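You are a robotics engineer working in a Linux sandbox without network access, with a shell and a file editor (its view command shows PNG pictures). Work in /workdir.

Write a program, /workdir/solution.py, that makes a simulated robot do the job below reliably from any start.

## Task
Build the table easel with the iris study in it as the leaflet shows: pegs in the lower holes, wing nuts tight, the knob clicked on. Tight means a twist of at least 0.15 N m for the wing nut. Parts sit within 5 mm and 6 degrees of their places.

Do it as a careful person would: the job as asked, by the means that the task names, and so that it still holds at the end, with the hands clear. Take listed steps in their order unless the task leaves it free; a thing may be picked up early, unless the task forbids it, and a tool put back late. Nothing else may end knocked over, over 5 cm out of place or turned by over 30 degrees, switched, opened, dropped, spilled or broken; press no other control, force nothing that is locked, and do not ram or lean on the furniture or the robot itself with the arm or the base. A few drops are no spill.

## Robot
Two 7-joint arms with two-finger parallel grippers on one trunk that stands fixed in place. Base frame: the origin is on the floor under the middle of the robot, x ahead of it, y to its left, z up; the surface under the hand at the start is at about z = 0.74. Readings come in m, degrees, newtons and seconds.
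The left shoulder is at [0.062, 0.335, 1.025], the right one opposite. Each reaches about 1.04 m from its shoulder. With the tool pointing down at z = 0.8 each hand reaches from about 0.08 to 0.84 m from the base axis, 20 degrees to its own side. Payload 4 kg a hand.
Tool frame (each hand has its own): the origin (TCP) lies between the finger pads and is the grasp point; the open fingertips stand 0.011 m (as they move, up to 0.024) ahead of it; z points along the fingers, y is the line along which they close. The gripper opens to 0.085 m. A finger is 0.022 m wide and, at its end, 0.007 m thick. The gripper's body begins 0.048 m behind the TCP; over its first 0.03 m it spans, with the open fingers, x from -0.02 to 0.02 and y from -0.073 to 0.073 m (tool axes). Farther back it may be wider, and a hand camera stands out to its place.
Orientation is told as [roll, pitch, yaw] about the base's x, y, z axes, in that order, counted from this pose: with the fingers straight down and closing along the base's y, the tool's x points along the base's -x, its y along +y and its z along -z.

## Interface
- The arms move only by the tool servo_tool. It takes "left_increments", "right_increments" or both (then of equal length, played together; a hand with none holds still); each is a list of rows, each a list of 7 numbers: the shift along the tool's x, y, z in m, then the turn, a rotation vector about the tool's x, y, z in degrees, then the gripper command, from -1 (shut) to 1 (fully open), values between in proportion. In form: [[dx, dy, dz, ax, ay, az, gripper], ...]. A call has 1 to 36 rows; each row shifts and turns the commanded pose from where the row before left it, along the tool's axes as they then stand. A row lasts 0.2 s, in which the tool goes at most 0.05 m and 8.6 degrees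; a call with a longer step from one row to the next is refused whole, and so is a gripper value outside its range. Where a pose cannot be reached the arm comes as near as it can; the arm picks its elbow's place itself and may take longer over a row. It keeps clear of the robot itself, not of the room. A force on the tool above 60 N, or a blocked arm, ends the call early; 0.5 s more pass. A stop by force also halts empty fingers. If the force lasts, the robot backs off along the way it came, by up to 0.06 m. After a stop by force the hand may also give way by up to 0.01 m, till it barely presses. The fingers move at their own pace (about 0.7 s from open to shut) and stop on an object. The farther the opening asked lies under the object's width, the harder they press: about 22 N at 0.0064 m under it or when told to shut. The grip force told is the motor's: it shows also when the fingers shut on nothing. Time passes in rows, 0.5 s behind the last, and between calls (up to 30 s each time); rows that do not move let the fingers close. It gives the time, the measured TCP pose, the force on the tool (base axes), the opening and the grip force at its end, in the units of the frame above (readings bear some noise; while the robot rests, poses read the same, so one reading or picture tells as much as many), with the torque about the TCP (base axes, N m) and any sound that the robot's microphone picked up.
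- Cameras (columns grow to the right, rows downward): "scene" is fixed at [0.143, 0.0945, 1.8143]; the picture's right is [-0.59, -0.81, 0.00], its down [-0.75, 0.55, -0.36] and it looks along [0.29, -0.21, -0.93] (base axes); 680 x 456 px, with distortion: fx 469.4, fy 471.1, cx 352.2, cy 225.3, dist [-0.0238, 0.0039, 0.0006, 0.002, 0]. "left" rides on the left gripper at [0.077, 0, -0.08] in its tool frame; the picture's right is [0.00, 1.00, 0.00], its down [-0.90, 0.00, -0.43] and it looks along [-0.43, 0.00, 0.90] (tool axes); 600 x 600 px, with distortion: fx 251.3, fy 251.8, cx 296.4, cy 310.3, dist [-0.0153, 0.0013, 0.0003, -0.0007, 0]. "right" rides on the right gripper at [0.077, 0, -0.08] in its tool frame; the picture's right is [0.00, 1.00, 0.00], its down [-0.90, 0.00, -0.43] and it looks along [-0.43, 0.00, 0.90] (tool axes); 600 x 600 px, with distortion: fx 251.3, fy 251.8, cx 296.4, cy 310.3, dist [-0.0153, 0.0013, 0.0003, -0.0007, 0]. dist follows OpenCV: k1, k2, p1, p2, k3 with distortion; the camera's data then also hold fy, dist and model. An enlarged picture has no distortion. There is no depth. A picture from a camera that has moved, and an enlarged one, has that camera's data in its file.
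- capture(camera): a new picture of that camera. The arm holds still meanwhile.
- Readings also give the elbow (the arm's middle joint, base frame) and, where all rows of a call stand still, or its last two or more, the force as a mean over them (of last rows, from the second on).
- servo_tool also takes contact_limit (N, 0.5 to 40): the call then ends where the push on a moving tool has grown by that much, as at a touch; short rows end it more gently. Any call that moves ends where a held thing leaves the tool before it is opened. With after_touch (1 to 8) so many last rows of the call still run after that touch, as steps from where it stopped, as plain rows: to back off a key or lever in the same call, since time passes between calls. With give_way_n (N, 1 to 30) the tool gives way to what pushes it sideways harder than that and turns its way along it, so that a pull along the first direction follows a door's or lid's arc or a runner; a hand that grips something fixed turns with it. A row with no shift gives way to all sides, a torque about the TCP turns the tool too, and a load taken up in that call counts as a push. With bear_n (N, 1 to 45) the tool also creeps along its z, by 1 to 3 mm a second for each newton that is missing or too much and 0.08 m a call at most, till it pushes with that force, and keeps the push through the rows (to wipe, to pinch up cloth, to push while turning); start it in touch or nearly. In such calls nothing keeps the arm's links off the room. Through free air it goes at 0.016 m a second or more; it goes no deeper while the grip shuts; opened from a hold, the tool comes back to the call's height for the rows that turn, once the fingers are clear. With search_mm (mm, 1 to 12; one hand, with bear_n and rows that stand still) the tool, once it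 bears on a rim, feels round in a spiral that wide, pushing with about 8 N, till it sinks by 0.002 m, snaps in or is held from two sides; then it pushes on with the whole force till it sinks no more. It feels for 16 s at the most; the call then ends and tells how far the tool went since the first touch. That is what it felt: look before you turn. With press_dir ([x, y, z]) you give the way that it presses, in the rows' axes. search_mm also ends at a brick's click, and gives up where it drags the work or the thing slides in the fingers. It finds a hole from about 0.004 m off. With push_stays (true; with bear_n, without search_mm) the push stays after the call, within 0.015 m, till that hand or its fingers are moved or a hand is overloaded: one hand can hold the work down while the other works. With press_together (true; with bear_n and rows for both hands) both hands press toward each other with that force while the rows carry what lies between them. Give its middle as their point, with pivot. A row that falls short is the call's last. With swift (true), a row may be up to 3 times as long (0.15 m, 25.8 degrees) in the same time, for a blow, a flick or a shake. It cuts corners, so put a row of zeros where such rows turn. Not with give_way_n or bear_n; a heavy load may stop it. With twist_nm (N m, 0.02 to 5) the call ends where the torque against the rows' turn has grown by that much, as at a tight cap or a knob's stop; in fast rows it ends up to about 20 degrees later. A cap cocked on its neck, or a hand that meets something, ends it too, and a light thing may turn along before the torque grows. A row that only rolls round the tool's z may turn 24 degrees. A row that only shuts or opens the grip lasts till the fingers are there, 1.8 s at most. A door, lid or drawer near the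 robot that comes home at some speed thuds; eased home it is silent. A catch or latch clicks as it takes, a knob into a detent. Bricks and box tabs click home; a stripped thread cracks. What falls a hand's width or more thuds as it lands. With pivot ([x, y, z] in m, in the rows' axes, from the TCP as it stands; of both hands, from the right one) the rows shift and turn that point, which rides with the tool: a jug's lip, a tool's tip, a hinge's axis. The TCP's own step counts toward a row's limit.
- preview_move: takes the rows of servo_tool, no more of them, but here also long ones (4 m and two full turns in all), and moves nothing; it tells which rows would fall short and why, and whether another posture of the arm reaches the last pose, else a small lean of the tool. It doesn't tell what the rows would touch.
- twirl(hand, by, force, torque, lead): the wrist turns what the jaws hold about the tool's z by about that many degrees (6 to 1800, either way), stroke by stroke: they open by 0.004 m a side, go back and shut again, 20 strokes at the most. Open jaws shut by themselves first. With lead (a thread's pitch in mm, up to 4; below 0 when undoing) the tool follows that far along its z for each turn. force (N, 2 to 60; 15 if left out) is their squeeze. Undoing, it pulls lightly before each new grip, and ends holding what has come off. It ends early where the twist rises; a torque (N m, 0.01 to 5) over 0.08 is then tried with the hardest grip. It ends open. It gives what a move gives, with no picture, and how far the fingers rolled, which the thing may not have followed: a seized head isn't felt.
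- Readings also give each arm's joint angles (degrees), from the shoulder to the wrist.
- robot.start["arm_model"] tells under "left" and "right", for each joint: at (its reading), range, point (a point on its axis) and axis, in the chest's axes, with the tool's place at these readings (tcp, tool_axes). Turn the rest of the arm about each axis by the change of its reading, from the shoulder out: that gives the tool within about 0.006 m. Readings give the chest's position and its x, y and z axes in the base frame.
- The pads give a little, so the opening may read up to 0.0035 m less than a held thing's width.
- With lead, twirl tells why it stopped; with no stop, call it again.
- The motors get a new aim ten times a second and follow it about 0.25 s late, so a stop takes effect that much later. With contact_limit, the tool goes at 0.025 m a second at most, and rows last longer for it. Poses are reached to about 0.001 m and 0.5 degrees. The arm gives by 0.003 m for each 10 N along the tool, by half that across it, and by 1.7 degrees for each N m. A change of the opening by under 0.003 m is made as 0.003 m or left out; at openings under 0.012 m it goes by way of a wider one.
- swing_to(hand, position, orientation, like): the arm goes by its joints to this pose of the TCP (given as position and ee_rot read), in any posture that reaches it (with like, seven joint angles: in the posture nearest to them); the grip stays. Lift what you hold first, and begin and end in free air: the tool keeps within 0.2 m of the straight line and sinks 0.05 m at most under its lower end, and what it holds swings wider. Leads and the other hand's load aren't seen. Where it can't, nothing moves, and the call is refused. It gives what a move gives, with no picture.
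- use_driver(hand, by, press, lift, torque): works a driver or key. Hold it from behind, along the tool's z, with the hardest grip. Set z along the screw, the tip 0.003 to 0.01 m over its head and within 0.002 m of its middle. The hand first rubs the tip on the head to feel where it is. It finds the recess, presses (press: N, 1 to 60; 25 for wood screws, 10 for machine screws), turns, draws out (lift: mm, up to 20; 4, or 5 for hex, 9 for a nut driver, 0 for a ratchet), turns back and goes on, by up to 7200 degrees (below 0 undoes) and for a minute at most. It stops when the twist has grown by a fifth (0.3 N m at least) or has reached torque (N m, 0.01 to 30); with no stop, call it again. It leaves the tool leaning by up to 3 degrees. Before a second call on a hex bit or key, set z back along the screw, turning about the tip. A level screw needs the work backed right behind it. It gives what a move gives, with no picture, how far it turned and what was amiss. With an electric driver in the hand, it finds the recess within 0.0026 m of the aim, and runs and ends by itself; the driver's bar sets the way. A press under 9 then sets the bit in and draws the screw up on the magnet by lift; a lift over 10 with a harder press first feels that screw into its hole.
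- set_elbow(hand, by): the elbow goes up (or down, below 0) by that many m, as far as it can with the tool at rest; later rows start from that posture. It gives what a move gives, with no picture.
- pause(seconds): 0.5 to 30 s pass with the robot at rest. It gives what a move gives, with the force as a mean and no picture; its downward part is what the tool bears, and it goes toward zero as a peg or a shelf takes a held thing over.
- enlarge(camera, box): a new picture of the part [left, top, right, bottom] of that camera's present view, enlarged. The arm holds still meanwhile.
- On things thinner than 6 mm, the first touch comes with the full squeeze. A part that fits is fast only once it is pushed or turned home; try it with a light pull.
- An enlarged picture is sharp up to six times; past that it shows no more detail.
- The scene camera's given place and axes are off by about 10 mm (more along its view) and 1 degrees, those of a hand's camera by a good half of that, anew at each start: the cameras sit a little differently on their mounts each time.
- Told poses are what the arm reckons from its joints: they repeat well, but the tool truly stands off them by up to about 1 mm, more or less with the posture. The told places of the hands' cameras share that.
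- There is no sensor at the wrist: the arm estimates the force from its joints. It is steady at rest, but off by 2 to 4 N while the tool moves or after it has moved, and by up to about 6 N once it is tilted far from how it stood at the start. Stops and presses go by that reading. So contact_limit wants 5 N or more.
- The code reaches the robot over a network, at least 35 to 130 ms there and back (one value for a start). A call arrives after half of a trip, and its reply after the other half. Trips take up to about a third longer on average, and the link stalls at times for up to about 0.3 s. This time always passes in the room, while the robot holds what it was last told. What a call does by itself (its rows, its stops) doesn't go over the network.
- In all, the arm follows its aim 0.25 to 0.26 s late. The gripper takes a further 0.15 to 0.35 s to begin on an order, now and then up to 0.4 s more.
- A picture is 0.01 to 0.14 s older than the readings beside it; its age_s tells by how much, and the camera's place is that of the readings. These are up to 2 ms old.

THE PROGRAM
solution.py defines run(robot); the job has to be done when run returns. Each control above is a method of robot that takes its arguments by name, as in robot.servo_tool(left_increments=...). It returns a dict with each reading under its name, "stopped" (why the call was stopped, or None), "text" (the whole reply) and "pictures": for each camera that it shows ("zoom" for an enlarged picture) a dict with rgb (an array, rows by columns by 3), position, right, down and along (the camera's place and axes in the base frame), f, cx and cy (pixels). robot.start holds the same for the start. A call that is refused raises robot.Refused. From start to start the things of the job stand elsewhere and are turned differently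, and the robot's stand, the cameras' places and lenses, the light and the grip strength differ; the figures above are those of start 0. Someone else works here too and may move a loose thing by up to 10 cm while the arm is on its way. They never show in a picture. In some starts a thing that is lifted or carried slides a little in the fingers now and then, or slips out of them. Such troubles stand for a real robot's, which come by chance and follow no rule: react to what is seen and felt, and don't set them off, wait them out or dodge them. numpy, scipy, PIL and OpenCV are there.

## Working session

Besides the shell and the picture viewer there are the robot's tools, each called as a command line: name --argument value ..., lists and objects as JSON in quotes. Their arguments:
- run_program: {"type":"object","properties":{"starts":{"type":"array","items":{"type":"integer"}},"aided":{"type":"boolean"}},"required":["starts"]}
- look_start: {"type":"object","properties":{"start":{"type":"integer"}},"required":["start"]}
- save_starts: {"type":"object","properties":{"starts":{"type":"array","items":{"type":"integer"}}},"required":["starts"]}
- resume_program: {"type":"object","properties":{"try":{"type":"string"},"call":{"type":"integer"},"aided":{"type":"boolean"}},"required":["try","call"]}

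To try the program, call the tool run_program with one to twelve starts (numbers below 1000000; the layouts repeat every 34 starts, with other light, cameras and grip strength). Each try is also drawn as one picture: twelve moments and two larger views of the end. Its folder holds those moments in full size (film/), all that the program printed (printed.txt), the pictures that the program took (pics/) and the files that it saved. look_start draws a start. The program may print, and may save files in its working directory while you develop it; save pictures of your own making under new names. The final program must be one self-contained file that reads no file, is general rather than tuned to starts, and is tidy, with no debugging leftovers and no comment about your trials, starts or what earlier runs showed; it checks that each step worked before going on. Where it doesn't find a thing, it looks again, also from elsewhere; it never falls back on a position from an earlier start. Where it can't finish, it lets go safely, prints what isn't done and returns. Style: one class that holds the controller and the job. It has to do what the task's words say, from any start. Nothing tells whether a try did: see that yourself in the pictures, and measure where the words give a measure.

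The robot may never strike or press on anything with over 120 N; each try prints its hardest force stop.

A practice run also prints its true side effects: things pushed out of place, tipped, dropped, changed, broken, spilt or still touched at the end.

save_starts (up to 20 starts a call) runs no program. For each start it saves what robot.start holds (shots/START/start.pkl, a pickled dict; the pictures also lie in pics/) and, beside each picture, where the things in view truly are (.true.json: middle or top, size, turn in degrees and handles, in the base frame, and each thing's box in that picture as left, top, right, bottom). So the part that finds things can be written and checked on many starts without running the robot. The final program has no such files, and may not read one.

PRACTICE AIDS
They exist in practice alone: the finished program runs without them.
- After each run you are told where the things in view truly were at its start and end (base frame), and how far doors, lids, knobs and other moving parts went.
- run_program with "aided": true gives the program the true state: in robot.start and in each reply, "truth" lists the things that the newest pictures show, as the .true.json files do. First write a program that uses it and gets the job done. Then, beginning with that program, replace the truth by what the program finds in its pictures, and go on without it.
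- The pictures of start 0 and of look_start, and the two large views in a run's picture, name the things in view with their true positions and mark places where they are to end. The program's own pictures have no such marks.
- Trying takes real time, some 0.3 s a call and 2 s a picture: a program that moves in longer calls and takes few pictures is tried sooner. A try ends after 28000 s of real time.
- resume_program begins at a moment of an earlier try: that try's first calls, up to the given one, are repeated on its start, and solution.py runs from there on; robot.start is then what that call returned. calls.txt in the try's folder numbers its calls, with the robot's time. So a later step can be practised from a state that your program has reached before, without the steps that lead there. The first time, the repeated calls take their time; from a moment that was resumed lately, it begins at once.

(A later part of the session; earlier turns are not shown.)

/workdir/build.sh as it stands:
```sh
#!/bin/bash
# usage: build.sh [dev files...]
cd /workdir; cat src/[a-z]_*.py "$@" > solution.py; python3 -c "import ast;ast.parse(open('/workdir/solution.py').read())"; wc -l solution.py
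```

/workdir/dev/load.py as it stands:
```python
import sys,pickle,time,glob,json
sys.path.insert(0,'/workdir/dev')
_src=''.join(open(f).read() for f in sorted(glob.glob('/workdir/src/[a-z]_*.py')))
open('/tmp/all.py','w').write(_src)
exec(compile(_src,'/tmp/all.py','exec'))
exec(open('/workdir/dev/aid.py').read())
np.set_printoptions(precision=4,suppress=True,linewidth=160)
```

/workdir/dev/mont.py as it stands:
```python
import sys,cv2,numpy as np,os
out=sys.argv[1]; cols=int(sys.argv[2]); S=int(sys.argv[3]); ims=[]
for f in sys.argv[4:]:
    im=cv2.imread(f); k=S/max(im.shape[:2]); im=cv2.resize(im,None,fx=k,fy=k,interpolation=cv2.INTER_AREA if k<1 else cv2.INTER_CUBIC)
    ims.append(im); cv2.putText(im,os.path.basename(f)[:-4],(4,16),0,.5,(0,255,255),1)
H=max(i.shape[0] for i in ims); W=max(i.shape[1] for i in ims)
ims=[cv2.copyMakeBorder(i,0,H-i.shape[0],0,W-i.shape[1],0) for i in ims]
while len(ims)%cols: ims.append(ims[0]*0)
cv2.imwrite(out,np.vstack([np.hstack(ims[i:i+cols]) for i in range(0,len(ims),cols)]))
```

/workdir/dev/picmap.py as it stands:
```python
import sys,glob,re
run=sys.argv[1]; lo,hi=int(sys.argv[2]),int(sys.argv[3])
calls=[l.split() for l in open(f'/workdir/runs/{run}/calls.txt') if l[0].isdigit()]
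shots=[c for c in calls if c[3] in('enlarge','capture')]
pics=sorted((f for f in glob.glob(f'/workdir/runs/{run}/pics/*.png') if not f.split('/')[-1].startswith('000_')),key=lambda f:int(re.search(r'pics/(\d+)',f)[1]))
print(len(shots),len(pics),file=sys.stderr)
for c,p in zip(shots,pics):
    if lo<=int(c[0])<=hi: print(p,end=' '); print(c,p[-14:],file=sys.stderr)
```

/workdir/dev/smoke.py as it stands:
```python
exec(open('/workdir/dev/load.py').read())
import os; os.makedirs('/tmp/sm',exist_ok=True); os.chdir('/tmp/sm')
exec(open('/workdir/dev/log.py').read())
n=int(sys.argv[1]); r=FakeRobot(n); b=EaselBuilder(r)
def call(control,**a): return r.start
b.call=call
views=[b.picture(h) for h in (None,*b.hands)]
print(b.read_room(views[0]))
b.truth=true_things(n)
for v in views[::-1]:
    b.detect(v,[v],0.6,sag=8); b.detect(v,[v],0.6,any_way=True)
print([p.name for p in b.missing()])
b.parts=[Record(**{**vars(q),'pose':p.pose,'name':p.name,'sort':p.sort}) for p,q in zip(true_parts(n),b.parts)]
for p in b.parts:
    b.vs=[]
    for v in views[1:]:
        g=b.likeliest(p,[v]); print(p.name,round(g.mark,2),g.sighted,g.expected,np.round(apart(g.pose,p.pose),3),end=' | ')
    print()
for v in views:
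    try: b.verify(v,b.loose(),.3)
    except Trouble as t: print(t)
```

```bash
cd /workdir; grep -c "was refused" runs/0[45][0-9]_start*/printed.txt | grep -v ":0"; echo; cat runs/05[2-8]_start*/printed.txt | grep "^With" | sed 's/With [0-9]* parts in place: //' | sort | uniq -c | sort -rn | head -40; sed -n 98,104p src/n_move.py; sed -n 1,25p src/n_move.py; grep -n "self.swing(" src/*.py dev/*.py; grep -n "def swing\|def travel\|def detours\|def lay\|def fit_hold" dev/log.py dev/oracle.py
```

```text
runs/040_start0/printed.txt:1
runs/041_start8/printed.txt:1
runs/048_start66/printed.txt:1
runs/048_start72/printed.txt:1
runs/050_start79/printed.txt:2
runs/058_start116/printed.txt:3

     20 the easel is not where it was.
     18 there is no way to bring the ledge to its seat.
     12 there is no way to bring the study to its seat.
     12 the nut lies otherwise than it seemed.
     11 the nut did not come between the fingers.
     10 the knob does not go into its seat.
      7 the nut slipped out of the fingers.
      7 the nut sits askew in the fingers.
      7 the foot is not where it was.
      6 the nut is not to be found.
      6 the ledge slipped out of the fingers.
      5 the rail slipped out of the fingers.
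      5 the peg is not home.
      5 the nut is not where it was.
      4 the peg does not go into its seat.
      3 the upright is not where it was.
      3 the mast slipped out of the fingers.
      3 the knob is not to be found.
      3 swing_to was refused: it found no way there; nothing moved.
      2 the trough slipped out of the fingers.
      2 the trough is not where it was.
      2 the sole slipped out of the fingers.
      2 the peg cannot be seated as it sits in the fingers.
      2 the mast is not where it was.
      2 the knob slipped out of the fingers.
      2 the knob is not where it was.
      2 the foot slipped out of the fingers.
      1 the upright slipped out of the fingers.
      1 the upright sits askew in the fingers.
      1 the study slipped out of the fingers.
      1 the study is not where it was.
      1 the study is not to be found.
      1 the study does not go into its seat.
      1 the sole is not where it was.
      1 the right arm was stopped: its way is out of reach.
      1 the peg is not where it was.
      1 the peg is not to be found.
      1 the peg is not seen in its seat.
      1 the nut is not seen in its seat.
      1 the nut does not go into its seat.
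        hand.opening = float(np.clip(opening, 0, WIDE_OPEN))
        self.follow(hand, [hand.aim])

    def swing(self, hand, pose, joints, splits=3):
        """Goes by the joints; a way that bows far from the straight line, or is refused, is split in halves."""
        start = self.joints(hand)
        tools = forward(hand.arm, np.linspace(start, joints, 13))[0]

    # ------------------------------------------------------------ moving the arms

    def call(self, control, **arguments):
        try:
            reply = getattr(self.robot, control)(**arguments)
        except self.robot.Refused as refusal:
            raise Trouble(f'{control} was refused: {refusal}')
        if 'left_position' in reply:
            self.reply = reply
        self.clicked |= bool(re.search('heard:.*(snap|click)', reply['text']))
        return reply

    def reading(self, hand, name):
        return np.array(self.reply[f'{hand.name}_{name}'], float)

    def tool(self, hand):
        return pose_from_reading(self.reading(hand, 'position'), self.reading(hand, 'ee_rot'))

    def joints(self, hand):
        return self.reading(hand, 'joint angles')

    def other(self, hand):
        return self.hands[hand is self.hands[0]]

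src/n_move.py:118:            self.swing(hand, forward(hand.arm, middle)[0], middle, splits - 1)
src/n_move.py:119:            self.swing(hand, pose, joints, splits - 1)
src/n_move.py:195:                self.swing(hand, tools[-1], b)
dev/log.py:112:    def fit_hold(s,h,view):
dev/log.py:137:    def swing(s,h,pose,joints,splits=3):
dev/oracle.py:30:    def swing_to(s,hand,position,orientation,like):
```

```bash
cd /workdir; for n in 114 123; do awk '{printf "%s:%s ", $1,substr($4,1,2)} END {print ""}' <(tail -150 runs/058_start$n/calls.txt) | fold -w 220; done; python3 dev/mont.py /tmp/m1.png 7 270 $(python3 dev/picmap.py 058_start114 690 800 2>/dev/null | tr ' ' '\n' | head -21) $(python3 dev/picmap.py 058_start123 750 865 2>/dev/null| tr ' ' '\n' | head -21)
```

```text
681:en 682:se 683:en 684:se 685:se 686:se 687:se 688:se 689:se 690:en 691:se 692:se 693:se 694:se 695:se 696:en 697:se 698:se 699:se 700:se 701:se 702:en 703:se 704:se 705:se 706:se 707:se 708:en 709:se 710:se 711:se 712
:se 713:se 714:en 715:se 716:se 717:se 718:se 719:se 720:en 721:se 722:se 723:se 724:se 725:se 726:en 727:se 728:se 729:se 730:se 731:se 732:en 733:se 734:se 735:se 736:se 737:se 738:en 739:se 740:se 741:se 742:en 743:se
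 744:se 745:se 746:se 747:en 748:se 749:se 750:en 751:se 752:en 753:se 754:en 755:se 756:se 757:se 758:en 759:se 760:se 761:sw 762:sw 763:se 764:en 765:se 766:se 767:se 768:en 769:se 770:sw 771:sw 772:se 773:en 774:en 77
5:se 776:se 777:se 778:se 779:se 780:en 781:se 782:se 783:en 784:se 785:en 786:se 787:se 788:se 789:se 790:se 791:en 792:se 793:se 794:en 795:se 796:en 797:se 798:se 799:se 800:se 801:se 802:se 803:se 804:se 805:se 806:s
e 807:se 808:se 809:se 810:en 811:se 812:se 813:en 814:se 815:se 816:se 817:en 818:se 819:se 820:sw 821:sw 822:se 823:en 824:se 825:se 826:se 827:en 828:se 829:sw 830:sw 
739:se 740:se 741:se 742:en 743:se 744:se 745:en 746:se 747:en 748:se 749:se 750:se 751:se 752:se 753:se 754:en 755:se 756:se 757:se 758:se 759:se 760:en 761:se 762:se 763:se 764:se 765:se 766:en 767:se 768:se 769:se 770
:se 771:se 772:en 773:se 774:se 775:se 776:se 777:se 778:en 779:se 780:se 781:se 782:se 783:se 784:en 785:se 786:se 787:se 788:se 789:se 790:en 791:se 792:se 793:se 794:se 795:se 796:en 797:se 798:se 799:se 800:se 801:se
 802:en 803:se 804:se 805:se 806:en 807:se 808:se 809:se 810:se 811:en 812:se 813:se 814:en 815:sw 816:se 817:se 818:en 819:se 820:se 821:se 822:en 823:se 824:se 825:se 826:en 827:se 828:en 829:se 830:se 831:se 832:en 83
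3:se 834:en 835:en 836:se 837:se 838:se 839:se 840:se 841:en 842:se 843:se 844:en 845:se 846:en 847:se 848:se 849:se 850:se 851:se 852:se 853:en 854:se 855:se 856:en 857:se 858:en 859:se 860:se 861:se 862:se 863:se 864:s
e 865:se 866:se 867:se 868:se 869:se 870:se 871:en 872:se 873:sw 874:sw 875:se 876:en 877:se 878:se 879:se 880:en 881:se 882:en 883:se 884:se 885:se 886:en 887:se 888:sw 
```

View /tmp/m1.png

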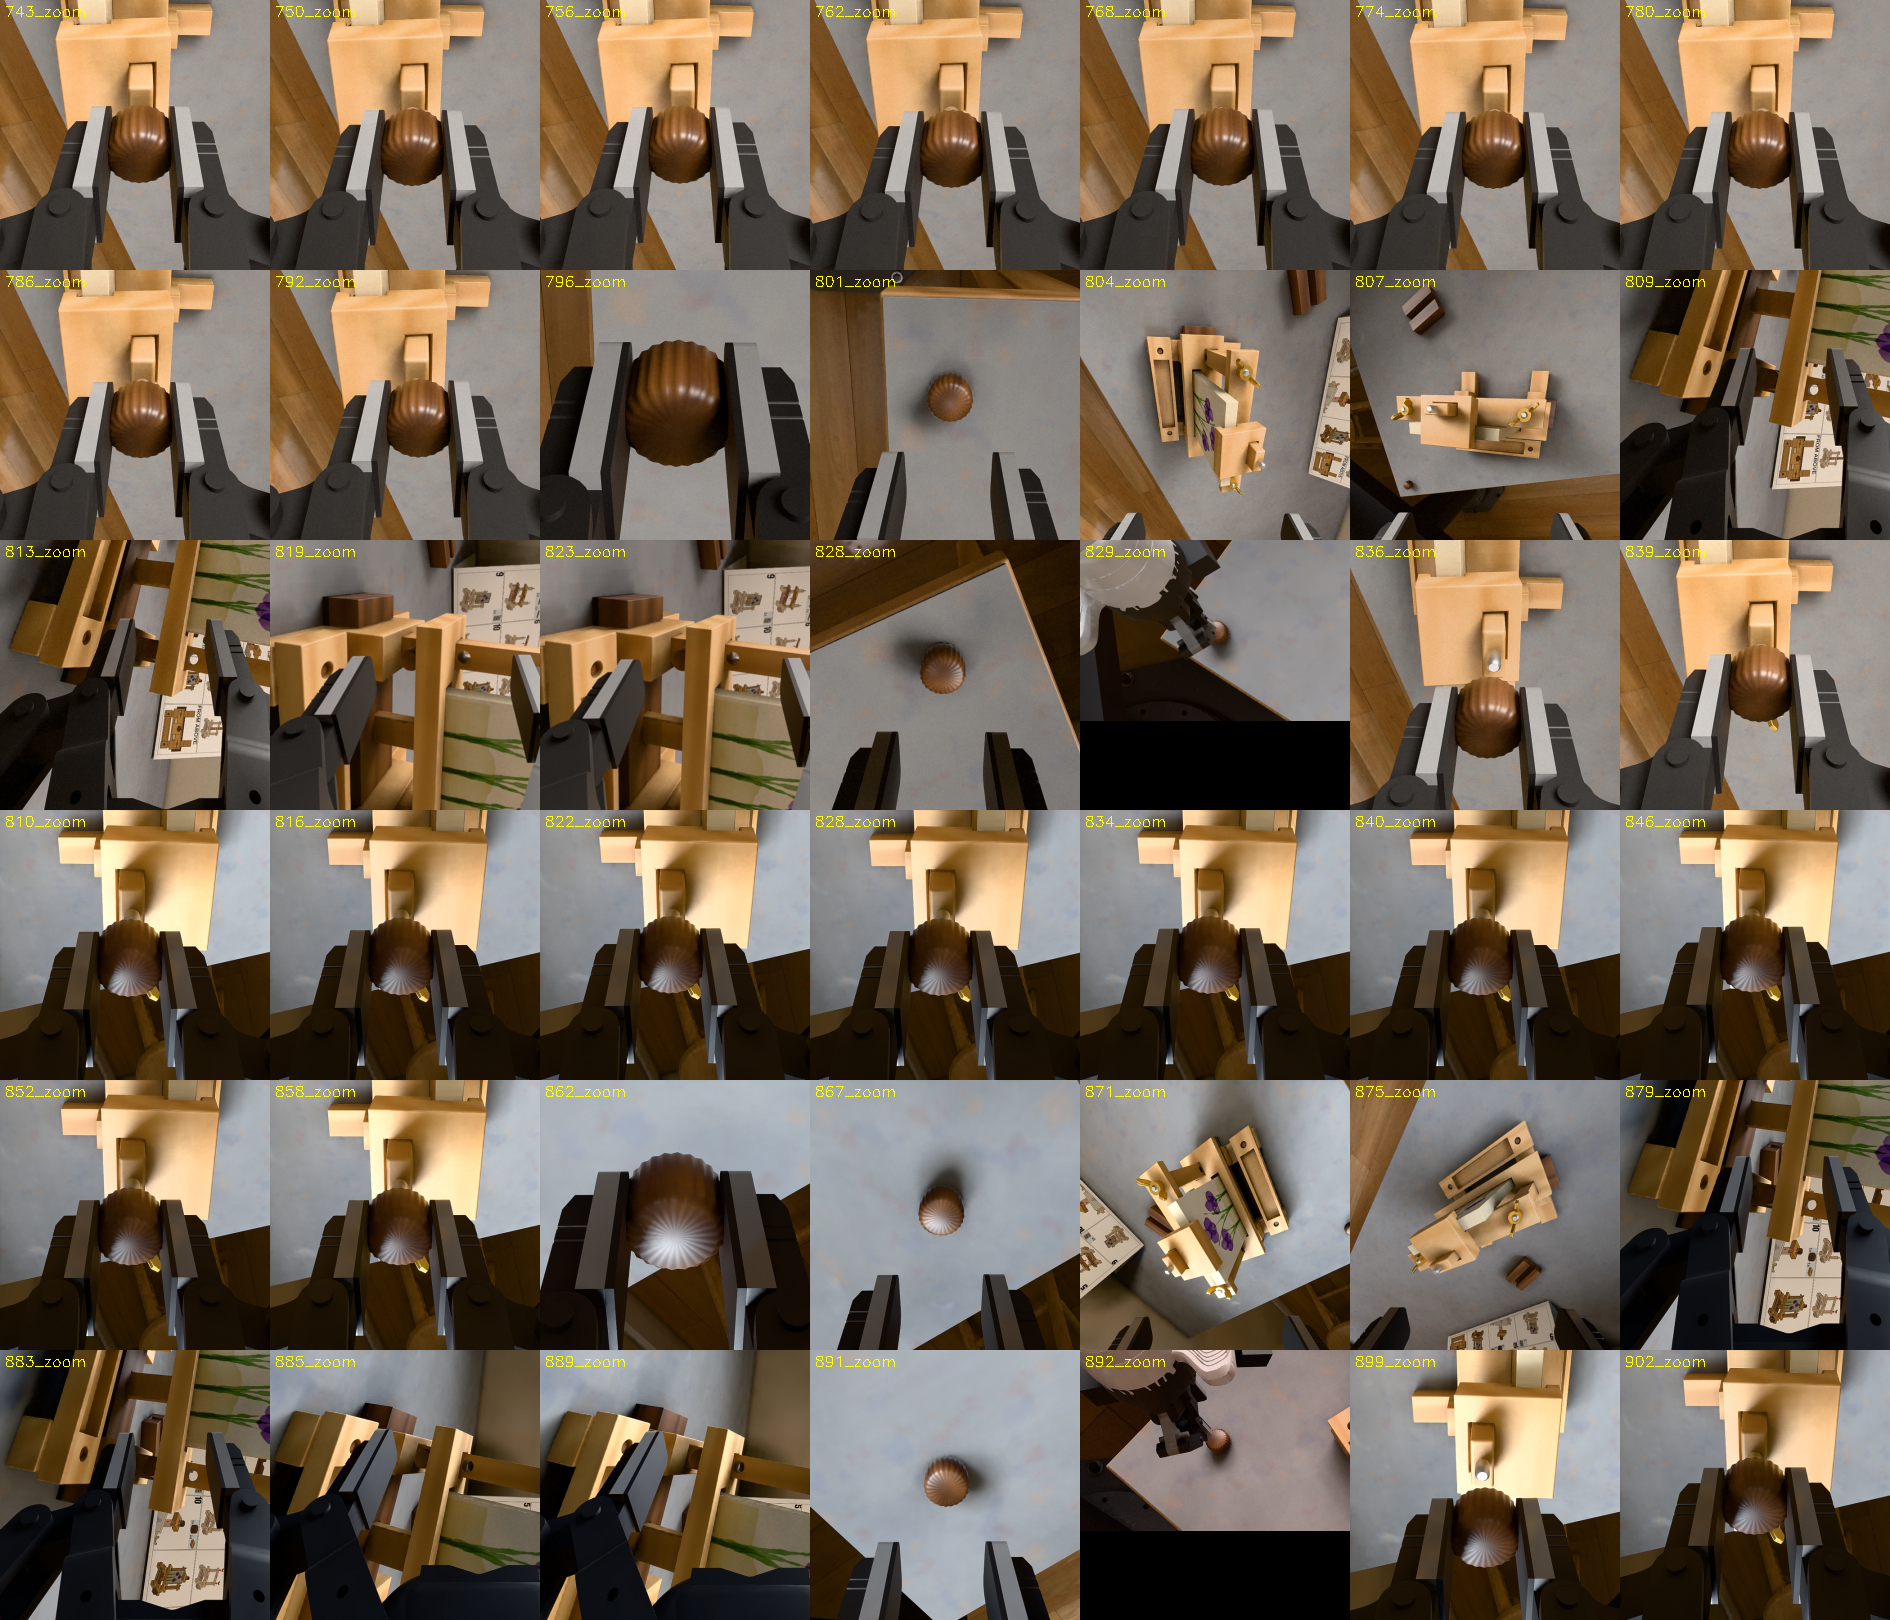

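```bash
cd /workdir; export OMP_NUM_THREADS=1; (python3 dev/oracle.py 8 | uniq | cut -c1-160) & python3 dev/smoke.py 3 | tail -1; wait; ./build.sh; awk 'length>130' solution.py | wc -l; diff <(cat old/src058/[a-z]_*.py) solution.py; mkdir -p old/src059; cp src/*.py old/src059/; cp runs/058_start112/solution.py old/solution058.py
```

```text
the sole is not where it was
The easel is built.
== 8 site [0.54 0.1 ] -75 t=1220 calls=572 swings=45 short=0 cpu=31 foot>:l0.4 upright>:l3.5 mast>:l2.9 clamp>:r1.3 upright>:r2.8 sole>:r4.8 sole:r2.1 foot:l0.5
3262 solution.py
0
1127a1128,1133
> # How far, in degrees, a study that hangs by its very edge may lean toward a finger.
> STUDY_LEANS = (-1.3, 1.3, -2.6, 2.6, -4, 4)
> 
> # How far to the side, in mm, the study feels for the slot of its rack when it is put back.
> RACK_TRIES = (0, 1.5, -1.5, 3, -3, 4.5, -4.5, 0)
> 
2514a2521
>         spread = (3, 0.4, 3, roll, 4, max(roll, spin / 2))
2517c2524,2529
<             result = self.refit(views, [part], pivot, (3, 0.4, 3, roll, 4, max(roll, spin / 2)), starts, 0.6 * pace)
---
>             result = self.refit(views, [part], pivot, spread, starts, 0.6 * pace)
>             if part.name == 'study' and result.share <= 0.72:
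>                 plain, part.pose = result, held
>                 leaning = self.refit(views, [part], pivot, spread, [turn('x', lean) for lean in STUDY_LEANS], 0.6 * pace)
>                 result = leaning if leaning.share > plain.share + 0.15 else plain
>                 self.accept(result)
2558,2559c2570,2576
<         self.run_through(hand, straight(hand.aim, above) + straight(above, moved(tool, 0.02 * UP), 0.015))
<         if self.push(hand, tool) > 0.008 and near:
---
>         for aside in RACK_TRIES if part.name == 'study' else (0,):
>             low = tool @ shift(y=aside * MM)
>             self.run_through(hand, straight(hand.aim, above) + straight(above, moved(low, 0.02 * UP), 0.015))
>             caught = self.push(hand, low) > 0.008
>             if not caught:
>                 break
>         if caught and near:
```

run_program --starts '[124,125,126,127,128,129,130,131,132,133,134,135]'

```text
start 124: the program ran to its end; ended at 1721 s after 966 calls; force stops 0; side effects: none; picture: runs/059_start124/film.png
truly, at the start (base frame, m): weighted easel sole middle [0.643, -0.099, 0.754], turned -45.0 degrees; easel foot middle [0.808, -0.094, 0.766], turned -1.0 degrees; easel upright middle [0.541, 0.091, 0.749], turned -45.0 degrees; ledge peg middle [0.572, -0.229, 0.747], turned -28.0 degrees; easel foot middle [0.946, -0.248, 0.766], turned -133.0 degrees; easel upright middle [0.821, -0.214, 0.749], turned -47.0 degrees; ledge peg middle [0.711, -0.272, 0.747], turned -41.0 degrees; picture ledge middle [0.809, -0.415, 0.748], turned -158.0 degrees; top rail middle [0.634, -0.177, 0.746], turned 140.0 degrees; easel mast middle [0.536, 0.161, 0.752], turned -133.0 degrees; iris study middle [0.653, 0.082, 0.819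], turned -32.0 degrees; picture clamp middle [0.398, -0.009, 0.749], turned 126.0 degrees; brush trough middle [0.417, 0.115, 0.748], turned 41.0 degrees; wing nut middle [0.466, -0.034, 0.746], turned -72.0 degrees; wing nut middle [0.686, -0.025, 0.746], turned -25.0 degrees; mast knob middle [0.335, -0.082, 0.748], turned -158.0 degrees
truly, at the end (base frame, m): weighted easel sole middle [0.587, -0.098, 0.754], turned -29.0 degrees; easel foot middle [0.524, -0.068, 0.766], turned -29.0 degrees; easel upright middle [0.648, -0.131, 0.852], turned -31.0 degrees; ledge peg middle [0.52, -0.073, 0.809], turned -29.0 degrees; easel foot middle [0.646, -0.136, 0.766], turned -30.0 degrees; easel upright middle [0.526, -0.064, 0.852], turned 149.0 degrees; picture ledge middle [0.582, -0.107, 0.824], turned -29.0 degrees; top rail middle [0.588, -0.098, 0.936], turned 152.0 degrees; easel mast middle [0.587, -0.097, 0.877], turned -29.0 degrees; iris study middle [0.577, -0.116, 0.895], turned -29.0 degrees; picture clamp middle [0.582, -0.107, 0.972], turned -29.0 degrees; brush trough middle [0.555, -0.155, 0.768], turned -29.0 degrees; wing nut middle [0.526, -0.064, 0.951], turned -162.0 degrees; wing nut middle [0.648, -0.131, 0.951], turned 128.0 degrees; mast knob middle [0.588, -0.097, 1.004], turned 150.0 degrees
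With 1 parts in place: the foot slipped out of the fingers.
With 3 parts in place: the upright does not go into its seat.
With 4 parts in place: the upright slipped out of the fingers.
With 4 parts in place: the upright lies otherwise than it seemed.
With 4 parts in place: the upright slipped out of the fingers.
With 8 parts in place: the ledge slipped out of the fingers.
With 9 parts in place: the rail slipped out of the fingers.
With 11 parts in place: the nut lies otherwise than it seemed.
The easel is built.

start 125: the program ran to its end; ended at 1321 s after 717 calls; force stops 0; side effects: none; picture: runs/059_start125/film.png
truly, at the start (base frame, m): weighted easel sole middle [0.671, -0.032, 0.754], turned -54.0 degrees; easel foot middle [0.532, 0.054, 0.766], turned 129.0 degrees; easel upright middle [0.53, 0.148, 0.749], turned -50.0 degrees; ledge peg middle [0.443, -0.078, 0.747], turned -20.0 degrees; easel foot middle [0.824, 0.009, 0.766], turned 70.0 degrees; easel upright middle [0.741, -0.176, 0.749], turned -56.0 degrees; ledge peg middle [0.609, -0.082, 0.747], turned -41.0 degrees; picture ledge middle [0.904, -0.197, 0.748], turned 19.0 degrees; top rail middle [0.644, -0.312, 0.746], turned 120.0 degrees; easel mast middle [0.399, 0.093, 0.752], turned -132.0 degrees; iris study middle [0.691, 0.112, 0.819], turned -24.0 degrees; picture clamp middle [0.535, -0.107, 0.749], turned 168.0 degrees; brush trough middle [0.422, 0.188, 0.748], turned 48.0 degrees; wing nut middle [0.438, 0.048, 0.746], turned 12.0 degrees; wing nut middle [0.77, -0.27, 0.746], turned -66.0 degrees; mast knob middle [0.369, -0.028, 0.748], turned 140.0 degrees
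truly, at the end (base frame, m): weighted easel sole middle [0.615, -0.099, 0.754], turned -75.0 degrees; easel foot middle [0.592, -0.033, 0.766], turned -76.0 degrees; easel upright middle [0.597, -0.031, 0.852], turned -77.0 degrees; ledge peg middle [0.587, -0.034, 0.81], turned -77.0 degrees; easel foot middle [0.628, -0.168, 0.766], turned -77.0 degrees; easel upright middle [0.632, -0.167, 0.852], turned -78.0 degrees; ledge peg middle [0.622, -0.169, 0.81], turned -77.0 degrees; picture ledge middle [0.604, -0.102, 0.824], turned -75.0 degrees; top rail middle [0.616, -0.1, 0.936], turned 105.0 degrees; easel mast middle [0.616, -0.099, 0.877], turned -75.0 degrees; iris study middle [0.596, -0.104, 0.895], turned -75.0 degrees; picture clamp middle [0.606, -0.103, 0.972], turned -75.0 degrees; brush trough middle [0.551, -0.115, 0.768], turned 105.0 degrees; wing nut middle [0.632, -0.167, 0.951], turned 61.0 degrees; wing nut middle [0.597, -0.031, 0.951], turned 152.0 degrees; mast knob middle [0.617, -0.099, 1.004], turned 45.0 degrees
With 10 parts in place: the nut did not come between the fingers.
The easel is built.

start 126: the program ran to its end; ended at 1535 s after 926 calls; force stops 0; side effects: none; picture: runs/059_start126/film.png
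truly, at the start (base frame, m): weighted easel sole middle [0.656, -0.065, 0.754], turned -48.0 degrees; easel foot middle [0.562, 0.055, 0.766], turned -42.0 degrees; easel upright middle [0.543, 0.101, 0.749], turned -45.0 degrees; ledge peg middle [0.54, -0.162, 0.747], turned -28.0 degrees; easel foot middle [0.778, -0.163, 0.766], turned -33.0 degrees; easel upright middle [0.889, -0.155, 0.749], turned -50.0 degrees; ledge peg middle [0.575, -0.224, 0.747], turned -53.0 degrees; picture ledge middle [0.965, -0.27, 0.748], turned -130.0 degrees; top rail middle [0.713, -0.344, 0.746], turned -57.0 degrees; easel mast middle [0.474, 0.099, 0.752], turned -133.0 degrees; iris study middle [0.758, 0.065, 0.819], turned -40.0 degrees; picture clamp middle [0.465, -0.052, 0.749], turned 115.0 degrees; brush trough middle [0.437, 0.129, 0.748], turned 47.0 degrees; wing nut middle [0.693, -0.016, 0.746], turned -53.0 degrees; wing nut middle [0.607, -0.121, 0.746], turned 157.0 degrees; mast knob middle [0.315, 0.048, 0.748], turned -49.0 degrees
truly, at the end (base frame, m): weighted easel sole middle [0.61, -0.103, 0.754], turned -77.0 degrees; easel foot middle [0.589, -0.036, 0.766], turned -77.0 degrees; easel upright middle [0.594, -0.035, 0.852], turned -79.0 degrees; ledge peg middle [0.584, -0.037, 0.81], turned -78.0 degrees; easel foot middle [0.621, -0.172, 0.766], turned -77.0 degrees; easel upright middle [0.626, -0.17, 0.852], turned -79.0 degrees; ledge peg middle [0.615, -0.173, 0.809], turned -76.0 degrees; picture ledge middle [0.599, -0.105, 0.824], turned -77.0 degrees; top rail middle [0.61, -0.103, 0.936], turned -76.0 degrees; easel mast middle [0.61, -0.103, 0.877], turned -76.0 degrees; iris study middle [0.59, -0.107, 0.895], turned -77.0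 degrees; picture clamp middle [0.6, -0.105, 0.972], turned -76.0 degrees; brush trough middle [0.546, -0.117, 0.768], turned 103.0 degrees; wing nut middle [0.594, -0.035, 0.951], turned 144.0 degrees; wing nut middle [0.626, -0.17, 0.951], turned -108.0 degrees; mast knob middle [0.611, -0.103, 1.004], turned -130.0 degrees
With 2 parts in place: the foot does not go into its seat.
With 2 parts in place: the foot is not where it was.
With 7 parts in place: the trough slipped out of the fingers.
With 8 parts in place: the ledge slipped out of the fingers.
The easel is built.

start 127: the program ran to its end; ended at 1316 s after 731 calls; force stops 0; side effects: none; picture: runs/059_start127/film.png
truly, at the start (base frame, m): weighted easel sole middle [0.636, 0.031, 0.754], turned -40.0 degrees; easel foot middle [0.527, 0.142, 0.766], turned -32.0 degrees; easel upright middle [0.473, 0.171, 0.749], turned -45.0 degrees; ledge peg middle [0.453, -0.044, 0.747], turned -45.0 degrees; easel foot middle [0.785, -0.054, 0.766], turned -46.0 degrees; easel upright middle [0.816, -0.098, 0.749], turned -50.0 degrees; ledge peg middle [0.51, -0.159, 0.747], turned -64.0 degrees; picture ledge middle [0.853, -0.266, 0.748], turned -173.0 degrees; top rail middle [0.639, -0.269, 0.746], turned -44.0 degrees; easel mast middle [0.44, 0.203, 0.752], turned -139.0 degrees; iris study middle [0.693, 0.097, 0.819], turned -25.0 degrees; picture clamp middle [0.59, -0.089, 0.749], turned -14.0 degrees; brush trough middle [0.421, 0.255, 0.748], turned 41.0 degrees; wing nut middle [0.522, -0.005, 0.746], turned -73.0 degrees; wing nut middle [0.69, -0.148, 0.746], turned -105.0 degrees; mast knob middle [0.485, -0.07, 0.748], turned 133.0 degrees
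truly, at the end (base frame, m): weighted easel sole middle [0.539, 0.054, 0.754], turned -45.0 degrees; easel foot middle [0.486, 0.099, 0.766], turned -45.0 degrees; easel upright middle [0.49, 0.103, 0.852], turned -45.0 degrees; ledge peg middle [0.48, 0.094, 0.809], turned -41.0 degrees; easel foot middle [0.585, 0.001, 0.766], turned -45.0 degrees; easel upright middle [0.588, 0.005, 0.853], turned -46.0 degrees; picture ledge middle [0.531, 0.046, 0.824], turned -45.0 degrees; top rail middle [0.54, 0.054, 0.936], turned -45.0 degrees; easel mast middle [0.54, 0.054, 0.877], turned -45.0 degrees; iris study middle [0.525, 0.039, 0.895], turned -45.0 degrees; picture clamp middle [0.532, 0.047, 0.972], turned -45.0 degrees; brush trough middle [0.493, 0.007, 0.768], turned -45.0 degrees; wing nut middle [0.49, 0.102, 0.951], turned -168.0 degrees; wing nut middle [0.588, 0.005, 0.951], turned -158.0 degrees; mast knob middle [0.541, 0.056, 1.004], turned -123.0 degrees
With 11 parts in place: the nut did not come between the fingers.
The easel is built.

start 128: the program ran to its end; ended at 1249 s after 745 calls; force stops 0; side effects: none; picture: runs/059_start128/film.png
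truly, at the start (base frame, m): weighted easel sole middle [0.635, -0.109, 0.754], turned 105.0 degrees; easel foot middle [0.498, -0.015, 0.766], turned -51.0 degrees; easel upright middle [0.508, 0.065, 0.749], turned -45.0 degrees; ledge peg middle [0.489, -0.21, 0.747], turned -45.0 degrees; easel foot middle [0.793, -0.167, 0.766], turned -33.0 degrees; easel upright middle [0.833, -0.249, 0.749], turned -53.0 degrees; ledge peg middle [0.552, -0.239, 0.747], turned -39.0 degrees; picture ledge middle [0.942, -0.297, 0.748], turned -120.0 degrees; top rail middle [0.725, -0.372, 0.746], turned 136.0 degrees; easel mast middle [0.505, 0.123, 0.752], turned -131.0 degrees; iris study middle [0.66, 0.086, 0.819], turned -46.0 degrees; picture clamp middle [0.6, -0.353, 0.749], turned 146.0 degrees; brush trough middle [0.417, 0.11, 0.748], turned 47.0 degrees; wing nut middle [0.446, -0.18, 0.746], turned 137.0 degrees; wing nut middle [0.74, -0.067, 0.746], turned -34.0 degrees; mast knob middle [0.326, -0.064, 0.748], turned 20.0 degrees
truly, at the end (base frame, m): weighted easel sole middle [0.638, -0.107, 0.754], turned 103.0 degrees; easel foot middle [0.618, -0.04, 0.766], turned -78.0 degrees; easel upright middle [0.623, -0.039, 0.852], turned -79.0 degrees; ledge peg middle [0.643, -0.177, 0.809], turned -79.0 degrees; easel foot middle [0.648, -0.176, 0.766], turned -78.0 degrees; easel upright middle [0.653, -0.175, 0.852], turned -79.0 degrees; ledge peg middle [0.61, -0.042, 0.809], turned -74.0 degrees; picture ledge middle [0.627, -0.11, 0.824], turned -78.0 degrees; top rail middle [0.639, -0.107, 0.936], turned 103.0 degrees; easel mast middle [0.639, -0.107, 0.877], turned -77.0 degrees; iris study middle [0.619, -0.111, 0.896], turned -78.0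 degrees; picture clamp middle [0.629, -0.109, 0.972], turned -77.0 degrees; brush trough middle [0.574, -0.121, 0.768], turned 103.0 degrees; wing nut middle [0.653, -0.175, 0.951], turned 44.0 degrees; wing nut middle [0.623, -0.04, 0.951], turned 152.0 degrees; mast knob middle [0.64, -0.107, 1.004], turned 39.0 degrees
The easel is built.

start 129: the program ran to its end; ended at 1292 s after 774 calls; force stops 0; side effects: none; picture: runs/059_start129/film.png
truly, at the start (base frame, m): weighted easel sole middle [0.636, -0.12, 0.754], turned -44.0 degrees; easel foot middle [0.545, 0.025, 0.766], turned -50.0 degrees; easel upright middle [0.485, 0.039, 0.749], turned -46.0 degrees; ledge peg middle [0.481, -0.076, 0.747], turned -66.0 degrees; easel foot middle [0.776, -0.2, 0.766], turned -42.0 degrees; easel upright middle [0.808, -0.234, 0.749], turned -45.0 degrees; ledge peg middle [0.573, -0.165, 0.747], turned -47.0 degrees; picture ledge middle [0.864, -0.286, 0.748], turned -147.0 degrees; top rail middle [0.785, -0.417, 0.746], turned 132.0 degrees; easel mast middle [0.485, 0.088, 0.752], turned -136.0 degrees; iris study middle [0.642, -0.009, 0.819], turned -51.0 degrees; picture clamp middle [0.679, -0.33, 0.749], turned 39.0 degrees; brush trough middle [0.498, 0.179, 0.748], turned -129.0 degrees; wing nut middle [0.539, -0.217, 0.746], turned 160.0 degrees; wing nut middle [0.764, -0.121, 0.746], turned 145.0 degrees; mast knob middle [0.517, -0.163, 0.748], turned 149.0 degrees
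truly, at the end (base frame, m): weighted easel sole middle [0.565, -0.171, 0.754], turned -47.0 degrees; easel foot middle [0.514, -0.123, 0.766], turned -48.0 degrees; easel upright middle [0.612, -0.222, 0.852], turned -49.0 degrees; ledge peg middle [0.604, -0.229, 0.809], turned -49.0 degrees; easel foot middle [0.609, -0.225, 0.766], turned -48.0 degrees; easel upright middle [0.517, -0.12, 0.852], turned 131.0 degrees; ledge peg middle [0.509, -0.127, 0.809], turned -47.0 degrees; picture ledge middle [0.557, -0.178, 0.824], turned -47.0 degrees; top rail middle [0.566, -0.17, 0.936], turned 133.0 degrees; easel mast middle [0.566, -0.17, 0.877], turned -47.0 degrees; iris study middle [0.551, -0.185, 0.895], turned -47.0 degrees; picture clamp middle [0.558, -0.177, 0.972], turned -47.0 degrees; brush trough middle [0.516, -0.215, 0.768], turned 133.0 degrees; wing nut middle [0.517, -0.12, 0.951], turned 114.0 degrees; wing nut middle [0.612, -0.222, 0.951], turned -83.0 degrees; mast knob middle [0.567, -0.169, 1.004], turned 83.0 degrees
The easel is built.

start 130: the program ran to its end; ended at 1583 s after 967 calls; force stops 0; side effects: none; picture: runs/059_start130/film.png
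truly, at the start (base frame, m): weighted easel sole middle [0.677, -0.033, 0.754], turned 51.0 degrees; easel foot middle [0.475, 0.067, 0.766], turned -43.0 degrees; easel upright middle [0.463, 0.163, 0.749], turned -40.0 degrees; ledge peg middle [0.41, -0.059, 0.747], turned -22.0 degrees; easel foot middle [0.731, -0.093, 0.766], turned -51.0 degrees; easel upright middle [0.773, -0.128, 0.749], turned -45.0 degrees; ledge peg middle [0.49, -0.145, 0.747], turned -58.0 degrees; picture ledge middle [0.841, -0.277, 0.748], turned -137.0 degrees; top rail middle [0.654, -0.268, 0.746], turned 171.0 degrees; easel mast middle [0.416, 0.185, 0.752], turned -133.0 degrees; iris study middle [0.698, 0.135, 0.819], turned -26.0 degrees; picture clamp middle [0.336, 0.033, 0.749], turned 49.0 degrees; brush trough middle [0.406, 0.24, 0.748], turned 45.0 degrees; wing nut middle [0.546, -0.105, 0.746], turned 131.0 degrees; wing nut middle [0.817, -0.2, 0.746], turned -157.0 degrees; mast knob middle [0.553, 0.05, 0.748], turned 164.0 degrees
truly, at the end (base frame, m): weighted easel sole middle [0.51, 0.026, 0.754], turned 119.0 degrees; easel foot middle [0.472, 0.085, 0.766], turned -62.0 degrees; easel upright middle [0.477, 0.087, 0.852], turned -63.0 degrees; easel foot middle [0.54, -0.037, 0.766], turned -62.0 degrees; easel upright middle [0.544, -0.035, 0.852], turned -63.0 degrees; ledge peg middle [0.467, 0.083, 0.809], turned -60.0 degrees; picture ledge middle [0.501, 0.021, 0.824], turned -61.0 degrees; top rail middle [0.51, 0.027, 0.936], turned 120.0 degrees; easel mast middle [0.511, 0.026, 0.877], turned -60.0 degrees; iris study middle [0.492, 0.016, 0.896], turned -61.0 degrees; picture clamp middle [0.502, 0.02, 0.973], turned -60.0 degrees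; brush trough middle [0.452, -0.005, 0.768], turned 119.0 degrees; wing nut middle [0.477, 0.087, 0.951], turned 91.0 degrees; wing nut middle [0.544, -0.035, 0.951], turned 63.0 degrees; mast knob middle [0.511, 0.026, 1.004], turned -160.0 degrees
With 11 parts in place: the nut lies otherwise than it seemed.
With 12 parts in place: the mast does not go through the rail.
With 15 parts in place: the knob did not come between the fingers.
The easel is built.

start 131: the program ran to its end; ended at 1317 s after 732 calls; force stops 0; side effects: none; picture: runs/059_start131/film.png
truly, at the start (base frame, m): weighted easel sole middle [0.636, 0.014, 0.754], turned 47.0 degrees; easel foot middle [0.571, 0.093, 0.766], turned -60.0 degrees; easel upright middle [0.503, 0.19, 0.749], turned -47.0 degrees; ledge peg middle [0.456, -0.016, 0.747], turned -51.0 degrees; easel foot middle [0.809, -0.011, 0.766], turned -51.0 degrees; easel upright middle [0.825, -0.102, 0.749], turned -46.0 degrees; ledge peg middle [0.565, -0.126, 0.747], turned -32.0 degrees; picture ledge middle [0.959, -0.15, 0.748], turned 152.0 degrees; top rail middle [0.673, -0.203, 0.746], turned -17.0 degrees; easel mast middle [0.48, 0.242, 0.752], turned -130.0 degrees; iris study middle [0.662, 0.217, 0.819], turned -34.0 degrees; picture clamp middle [0.408, 0.042, 0.749], turned 50.0 degrees; brush trough middle [0.433, 0.267, 0.748], turned 47.0 degrees; wing nut middle [0.708, -0.085, 0.746], turned 109.0 degrees; wing nut middle [0.494, -0.069, 0.746], turned 46.0 degrees; mast knob middle [0.284, 0.147, 0.748], turned 1.0 degrees
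truly, at the end (base frame, m): weighted easel sole middle [0.56, 0.075, 0.754], turned 135.0 degrees; easel foot middle [0.507, 0.121, 0.766], turned -46.0 degrees; easel upright middle [0.61, 0.026, 0.852], turned -47.0 degrees; easel foot middle [0.606, 0.022, 0.766], turned -46.0 degrees; easel upright middle [0.511, 0.124, 0.852], turned -47.0 degrees; ledge peg middle [0.502, 0.117, 0.809], turned -45.0 degrees; picture ledge middle [0.553, 0.067, 0.824], turned -45.0 degrees; top rail middle [0.56, 0.076, 0.936], turned -44.0 degrees; easel mast middle [0.561, 0.076, 0.877], turned -45.0 degrees; iris study middle [0.547, 0.06, 0.895], turned -45.0 degrees; picture clamp middle [0.553, 0.068, 0.972], turned -45.0 degrees; brush trough middle [0.513, 0.029, 0.768], turned -45.0 degrees; wing nut middle [0.511, 0.124, 0.951], turned 167.0 degrees; wing nut middle [0.61, 0.026, 0.951], turned 98.0 degrees; mast knob middle [0.561, 0.077, 1.004], turned -64.0 degrees
With 11 parts in place: the nut did not come between the fingers.
The easel is built.

start 132: the program ran to its end; ended at 1288 s after 753 calls; force stops 0; side effects: none; picture: runs/059_start132/film.png
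truly, at the start (base frame, m): weighted easel sole middle [0.702, 0.084, 0.754], turned 118.0 degrees; easel foot middle [0.563, 0.174, 0.766], turned 123.0 degrees; easel upright middle [0.551, 0.25, 0.749], turned -47.0 degrees; ledge peg middle [0.618, 0.018, 0.747], turned -50.0 degrees; easel foot middle [0.778, -0.051, 0.766], turned -50.0 degrees; easel upright middle [0.889, -0.045, 0.749], turned -42.0 degrees; ledge peg middle [0.565, -0.015, 0.747], turned -48.0 degrees; picture ledge middle [0.916, -0.203, 0.748], turned 125.0 degrees; top rail middle [0.716, -0.212, 0.746], turned -16.0 degrees; easel mast middle [0.484, 0.249, 0.752], turned -135.0 degrees; iris study middle [0.708, 0.271, 0.819], turned -74.0 degrees; picture clamp middle [0.769, 0.176, 0.749], turned -12.0 degrees; brush trough middle [0.435, 0.271, 0.748], turned -138.0 degrees; wing nut middle [0.704, -0.048, 0.746], turned -149.0 degrees; wing nut middle [0.591, 0.054, 0.746], turned 131.0 degrees; mast knob middle [0.337, 0.156, 0.748], turned -35.0 degrees
truly, at the end (base frame, m): weighted easel sole middle [0.507, 0.128, 0.754], turned 38.0 degrees; easel foot middle [0.559, 0.175, 0.766], turned -142.0 degrees; easel upright middle [0.562, 0.171, 0.852], turned -144.0 degrees; ledge peg middle [0.555, 0.18, 0.809], turned -140.0 degrees; easel foot middle [0.449, 0.089, 0.766], turned -142.0 degrees; easel upright middle [0.452, 0.085, 0.852], turned 36.0 degrees; ledge peg middle [0.444, 0.096, 0.809], turned -140.0 degrees; picture ledge middle [0.5, 0.137, 0.824], turned -142.0 degrees; top rail middle [0.507, 0.127, 0.936], turned 38.0 degrees; easel mast middle [0.507, 0.128, 0.877], turned 38.0 degrees; iris study middle [0.495, 0.144, 0.895], turned -142.0 degrees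; picture clamp middle [0.501, 0.136, 0.972], turned -142.0 degrees; brush trough middle [0.467, 0.18, 0.768], turned -142.0 degrees; wing nut middle [0.452, 0.085, 0.951], turned 176.0 degrees; wing nut middle [0.561, 0.171, 0.951], turned 165.0 degrees; mast knob middle [0.508, 0.126, 1.004], turned -20.0 degrees
The easel is built.

start 133: the program ran to its end; ended at 1775 s after 989 calls; force stops 0; side effects: none; picture: runs/059_start133/film.png
truly, at the start (base frame, m): weighted easel sole middle [0.602, 0.052, 0.754], turned -48.0 degrees; easel foot middle [0.569, 0.229, 0.766], turned -53.0 degrees; easel upright middle [0.451, 0.232, 0.749], turned -50.0 degrees; ledge peg middle [0.52, -0.042, 0.747], turned -69.0 degrees; easel foot middle [0.475, -0.088, 0.766], turned -145.0 degrees; easel upright middle [0.799, -0.043, 0.749], turned -48.0 degrees; ledge peg middle [0.7, -0.081, 0.747], turned -54.0 degrees; picture ledge middle [0.956, -0.105, 0.748], turned 110.0 degrees; top rail middle [0.776, -0.24, 0.746], turned -18.0 degrees; easel mast middle [0.543, 0.27, 0.752], turned -135.0 degrees; iris study middle [0.628, 0.13, 0.819], turned -43.0 degrees; picture clamp middle [0.29, 0.166, 0.749], turned -9.0 degrees; brush trough middle [0.453, 0.333, 0.748], turned 52.0 degrees; wing nut middle [0.758, 0.023, 0.746], turned 42.0 degrees; wing nut middle [0.633, -0.11, 0.746], turned 146.0 degrees; mast knob middle [0.407, 0.086, 0.748], turned 113.0 degrees
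truly, at the end (base frame, m): weighted easel sole middle [0.537, 0.025, 0.754], turned -46.0 degrees; easel foot middle [0.485, 0.071, 0.766], turned -46.0 degrees; easel upright middle [0.488, 0.075, 0.852], turned -47.0 degrees; ledge peg middle [0.481, 0.067, 0.81], turned -47.0 degrees; easel foot middle [0.582, -0.028, 0.766], turned -47.0 degrees; easel upright middle [0.586, -0.025, 0.852], turned -48.0 degrees; picture ledge middle [0.529, 0.017, 0.824], turned -46.0 degrees; top rail middle [0.537, 0.024, 0.936], turned -45.0 degrees; easel mast middle [0.537, 0.025, 0.877], turned -45.0 degrees; iris study middle [0.522, 0.01, 0.896], turned -46.0 degrees; picture clamp middle [0.53, 0.017, 0.973], turned -45.0 degrees; brush trough middle [0.489, -0.021, 0.768], turned -46.0 degrees; wing nut middle [0.586, -0.025, 0.951], turned -18.0 degrees; wing nut middle [0.488, 0.075, 0.951], turned -180.0 degrees; mast knob middle [0.538, 0.025, 1.004], turned 102.0 degrees
With 0 parts in place: the sole did not come between the fingers.
With 10 parts in place: the nut did not come between the fingers.
With 10 parts in place: the nut did not come between the fingers.
With 10 parts in place: the nut did not come between the fingers.
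With 11 parts in place: the nut did not come between the fingers.
With 11 parts in place: the nut lies otherwise than it seemed.
With 11 parts in place: the nut did not come between the fingers.
With 15 parts in place: the knob does not go into its seat.
The easel is built.

start 134: the program ran to its end; ended at 1339 s after 792 calls; force stops 0; side effects: none; picture: runs/059_start134/film.png
truly, at the start (base frame, m): weighted easel sole middle [0.517, -0.152, 0.754], turned -85.0 degrees; easel foot middle [0.472, 0.018, 0.766], turned -95.0 degrees; easel upright middle [0.51, 0.082, 0.749], turned -89.0 degrees; ledge peg middle [0.338, -0.089, 0.747], turned -102.0 degrees; easel foot middle [0.568, -0.51, 0.766], turned 152.0 degrees; easel upright middle [0.505, -0.335, 0.749], turned -78.0 degrees; ledge peg middle [0.309, -0.198, 0.747], turned -62.0 degrees; picture ledge middle [0.363, -0.471, 0.748], turned -156.0 degrees; top rail middle [0.32, -0.309, 0.746], turned 128.0 degrees; easel mast middle [0.561, 0.134, 0.752], turned -179.0 degrees; iris study middle [0.632, -0.021, 0.819], turned -70.0 degrees; picture clamp middle [0.354, 0.099, 0.749], turned 83.0 degrees; brush trough middle [0.516, 0.184, 0.748], turned 3.0 degrees; wing nut middle [0.274, 0.044, 0.746], turned -168.0 degrees; wing nut middle [0.633, -0.268, 0.746], turned -23.0 degrees; mast knob middle [0.42, -0.118, 0.748], turned 11.0 degrees
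truly, at the end (base frame, m): weighted easel sole middle [0.437, -0.196, 0.754], turned -29.0 degrees; easel foot middle [0.374, -0.166, 0.766], turned -29.0 degrees; easel upright middle [0.377, -0.162, 0.852], turned 150.0 degrees; ledge peg middle [0.371, -0.172, 0.809], turned -31.0 degrees; easel foot middle [0.496, -0.235, 0.766], turned -30.0 degrees; easel upright middle [0.498, -0.23, 0.852], turned -31.0 degrees; picture ledge middle [0.432, -0.205, 0.824], turned -30.0 degrees; top rail middle [0.438, -0.196, 0.936], turned 151.0 degrees; easel mast middle [0.438, -0.196, 0.877], turned -29.0 degrees; iris study middle [0.428, -0.214, 0.895], turned -30.0 degrees; picture clamp middle [0.433, -0.205, 0.972], turned -29.0 degrees; brush trough middle [0.405, -0.253, 0.768], turned -29.0 degrees; wing nut middle [0.377, -0.162, 0.951], turned 103.0 degrees; wing nut middle [0.498, -0.23, 0.951], turned 49.0 degrees; mast knob middle [0.438, -0.195, 1.004], turned 43.0 degrees
With 2 parts in place: the foot slipped out of the fingers.
With 8 parts in place: the fingers met something on their way to the ledge.
With 8 parts in place: the ledge is not where it was.
The easel is built.

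start 135: the program ran to its end; ended at 1393 s after 818 calls; force stops 0; side effects: none; picture: runs/059_start135/film.png
truly, at the start (base frame, m): weighted easel sole middle [0.623, -0.035, 0.754], turned 105.0 degrees; easel foot middle [0.551, 0.116, 0.766], turned -48.0 degrees; easel upright middle [0.508, 0.136, 0.749], turned -45.0 degrees; ledge peg middle [0.512, -0.145, 0.747], turned -69.0 degrees; easel foot middle [0.809, -0.005, 0.766], turned 51.0 degrees; easel upright middle [0.769, -0.163, 0.749], turned -36.0 degrees; ledge peg middle [0.584, -0.198, 0.747], turned -71.0 degrees; picture ledge middle [0.905, -0.209, 0.748], turned -162.0 degrees; top rail middle [0.825, -0.367, 0.746], turned 110.0 degrees; easel mast middle [0.501, 0.186, 0.752], turned -139.0 degrees; iris study middle [0.682, 0.081, 0.819], turned -54.0 degrees; picture clamp middle [0.45, 0.005, 0.749], turned 126.0 degrees; brush trough middle [0.437, 0.206, 0.748], turned 45.0 degrees; wing nut middle [0.441, -0.118, 0.746], turned 165.0 degrees; wing nut middle [0.753, -0.088, 0.746], turned 37.0 degrees; mast knob middle [0.35, 0.005, 0.748], turned 106.0 degrees
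truly, at the end (base frame, m): weighted easel sole middle [0.604, -0.038, 0.754], turned 119.0 degrees; easel foot middle [0.566, 0.021, 0.766], turned -62.0 degrees; easel upright middle [0.571, 0.023, 0.852], turned -63.0 degrees; ledge peg middle [0.629, -0.105, 0.809], turned -60.0 degrees; easel foot middle [0.634, -0.102, 0.766], turned -62.0 degrees; easel upright middle [0.638, -0.099, 0.852], turned -64.0 degrees; ledge peg middle [0.561, 0.018, 0.809], turned -60.0 degrees; picture ledge middle [0.595, -0.044, 0.824], turned -61.0 degrees; top rail middle [0.604, -0.038, 0.936], turned 120.0 degrees; easel mast middle [0.605, -0.038, 0.877], turned -60.0 degrees; iris study middle [0.587, -0.049, 0.896], turned -61.0 degrees; picture clamp middle [0.596, -0.044, 0.973], turned -60.0 degrees; brush trough middle [0.546, -0.069, 0.768], turned -61.0 degrees; wing nut middle [0.571, 0.023, 0.951], turned 49.0 degrees; wing nut middle [0.638, -0.099, 0.951], turned 55.0 degrees; mast knob middle [0.605, -0.038, 1.004], turned 164.0 degrees
With 11 parts in place: the nut slipped out of the fingers.
With 11 parts in place: the nut slipped out of the fingers.
With 11 parts in place: the nut is not where it was.
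With 11 parts in place: the nut lies otherwise than it seemed.
The easel is built.
```

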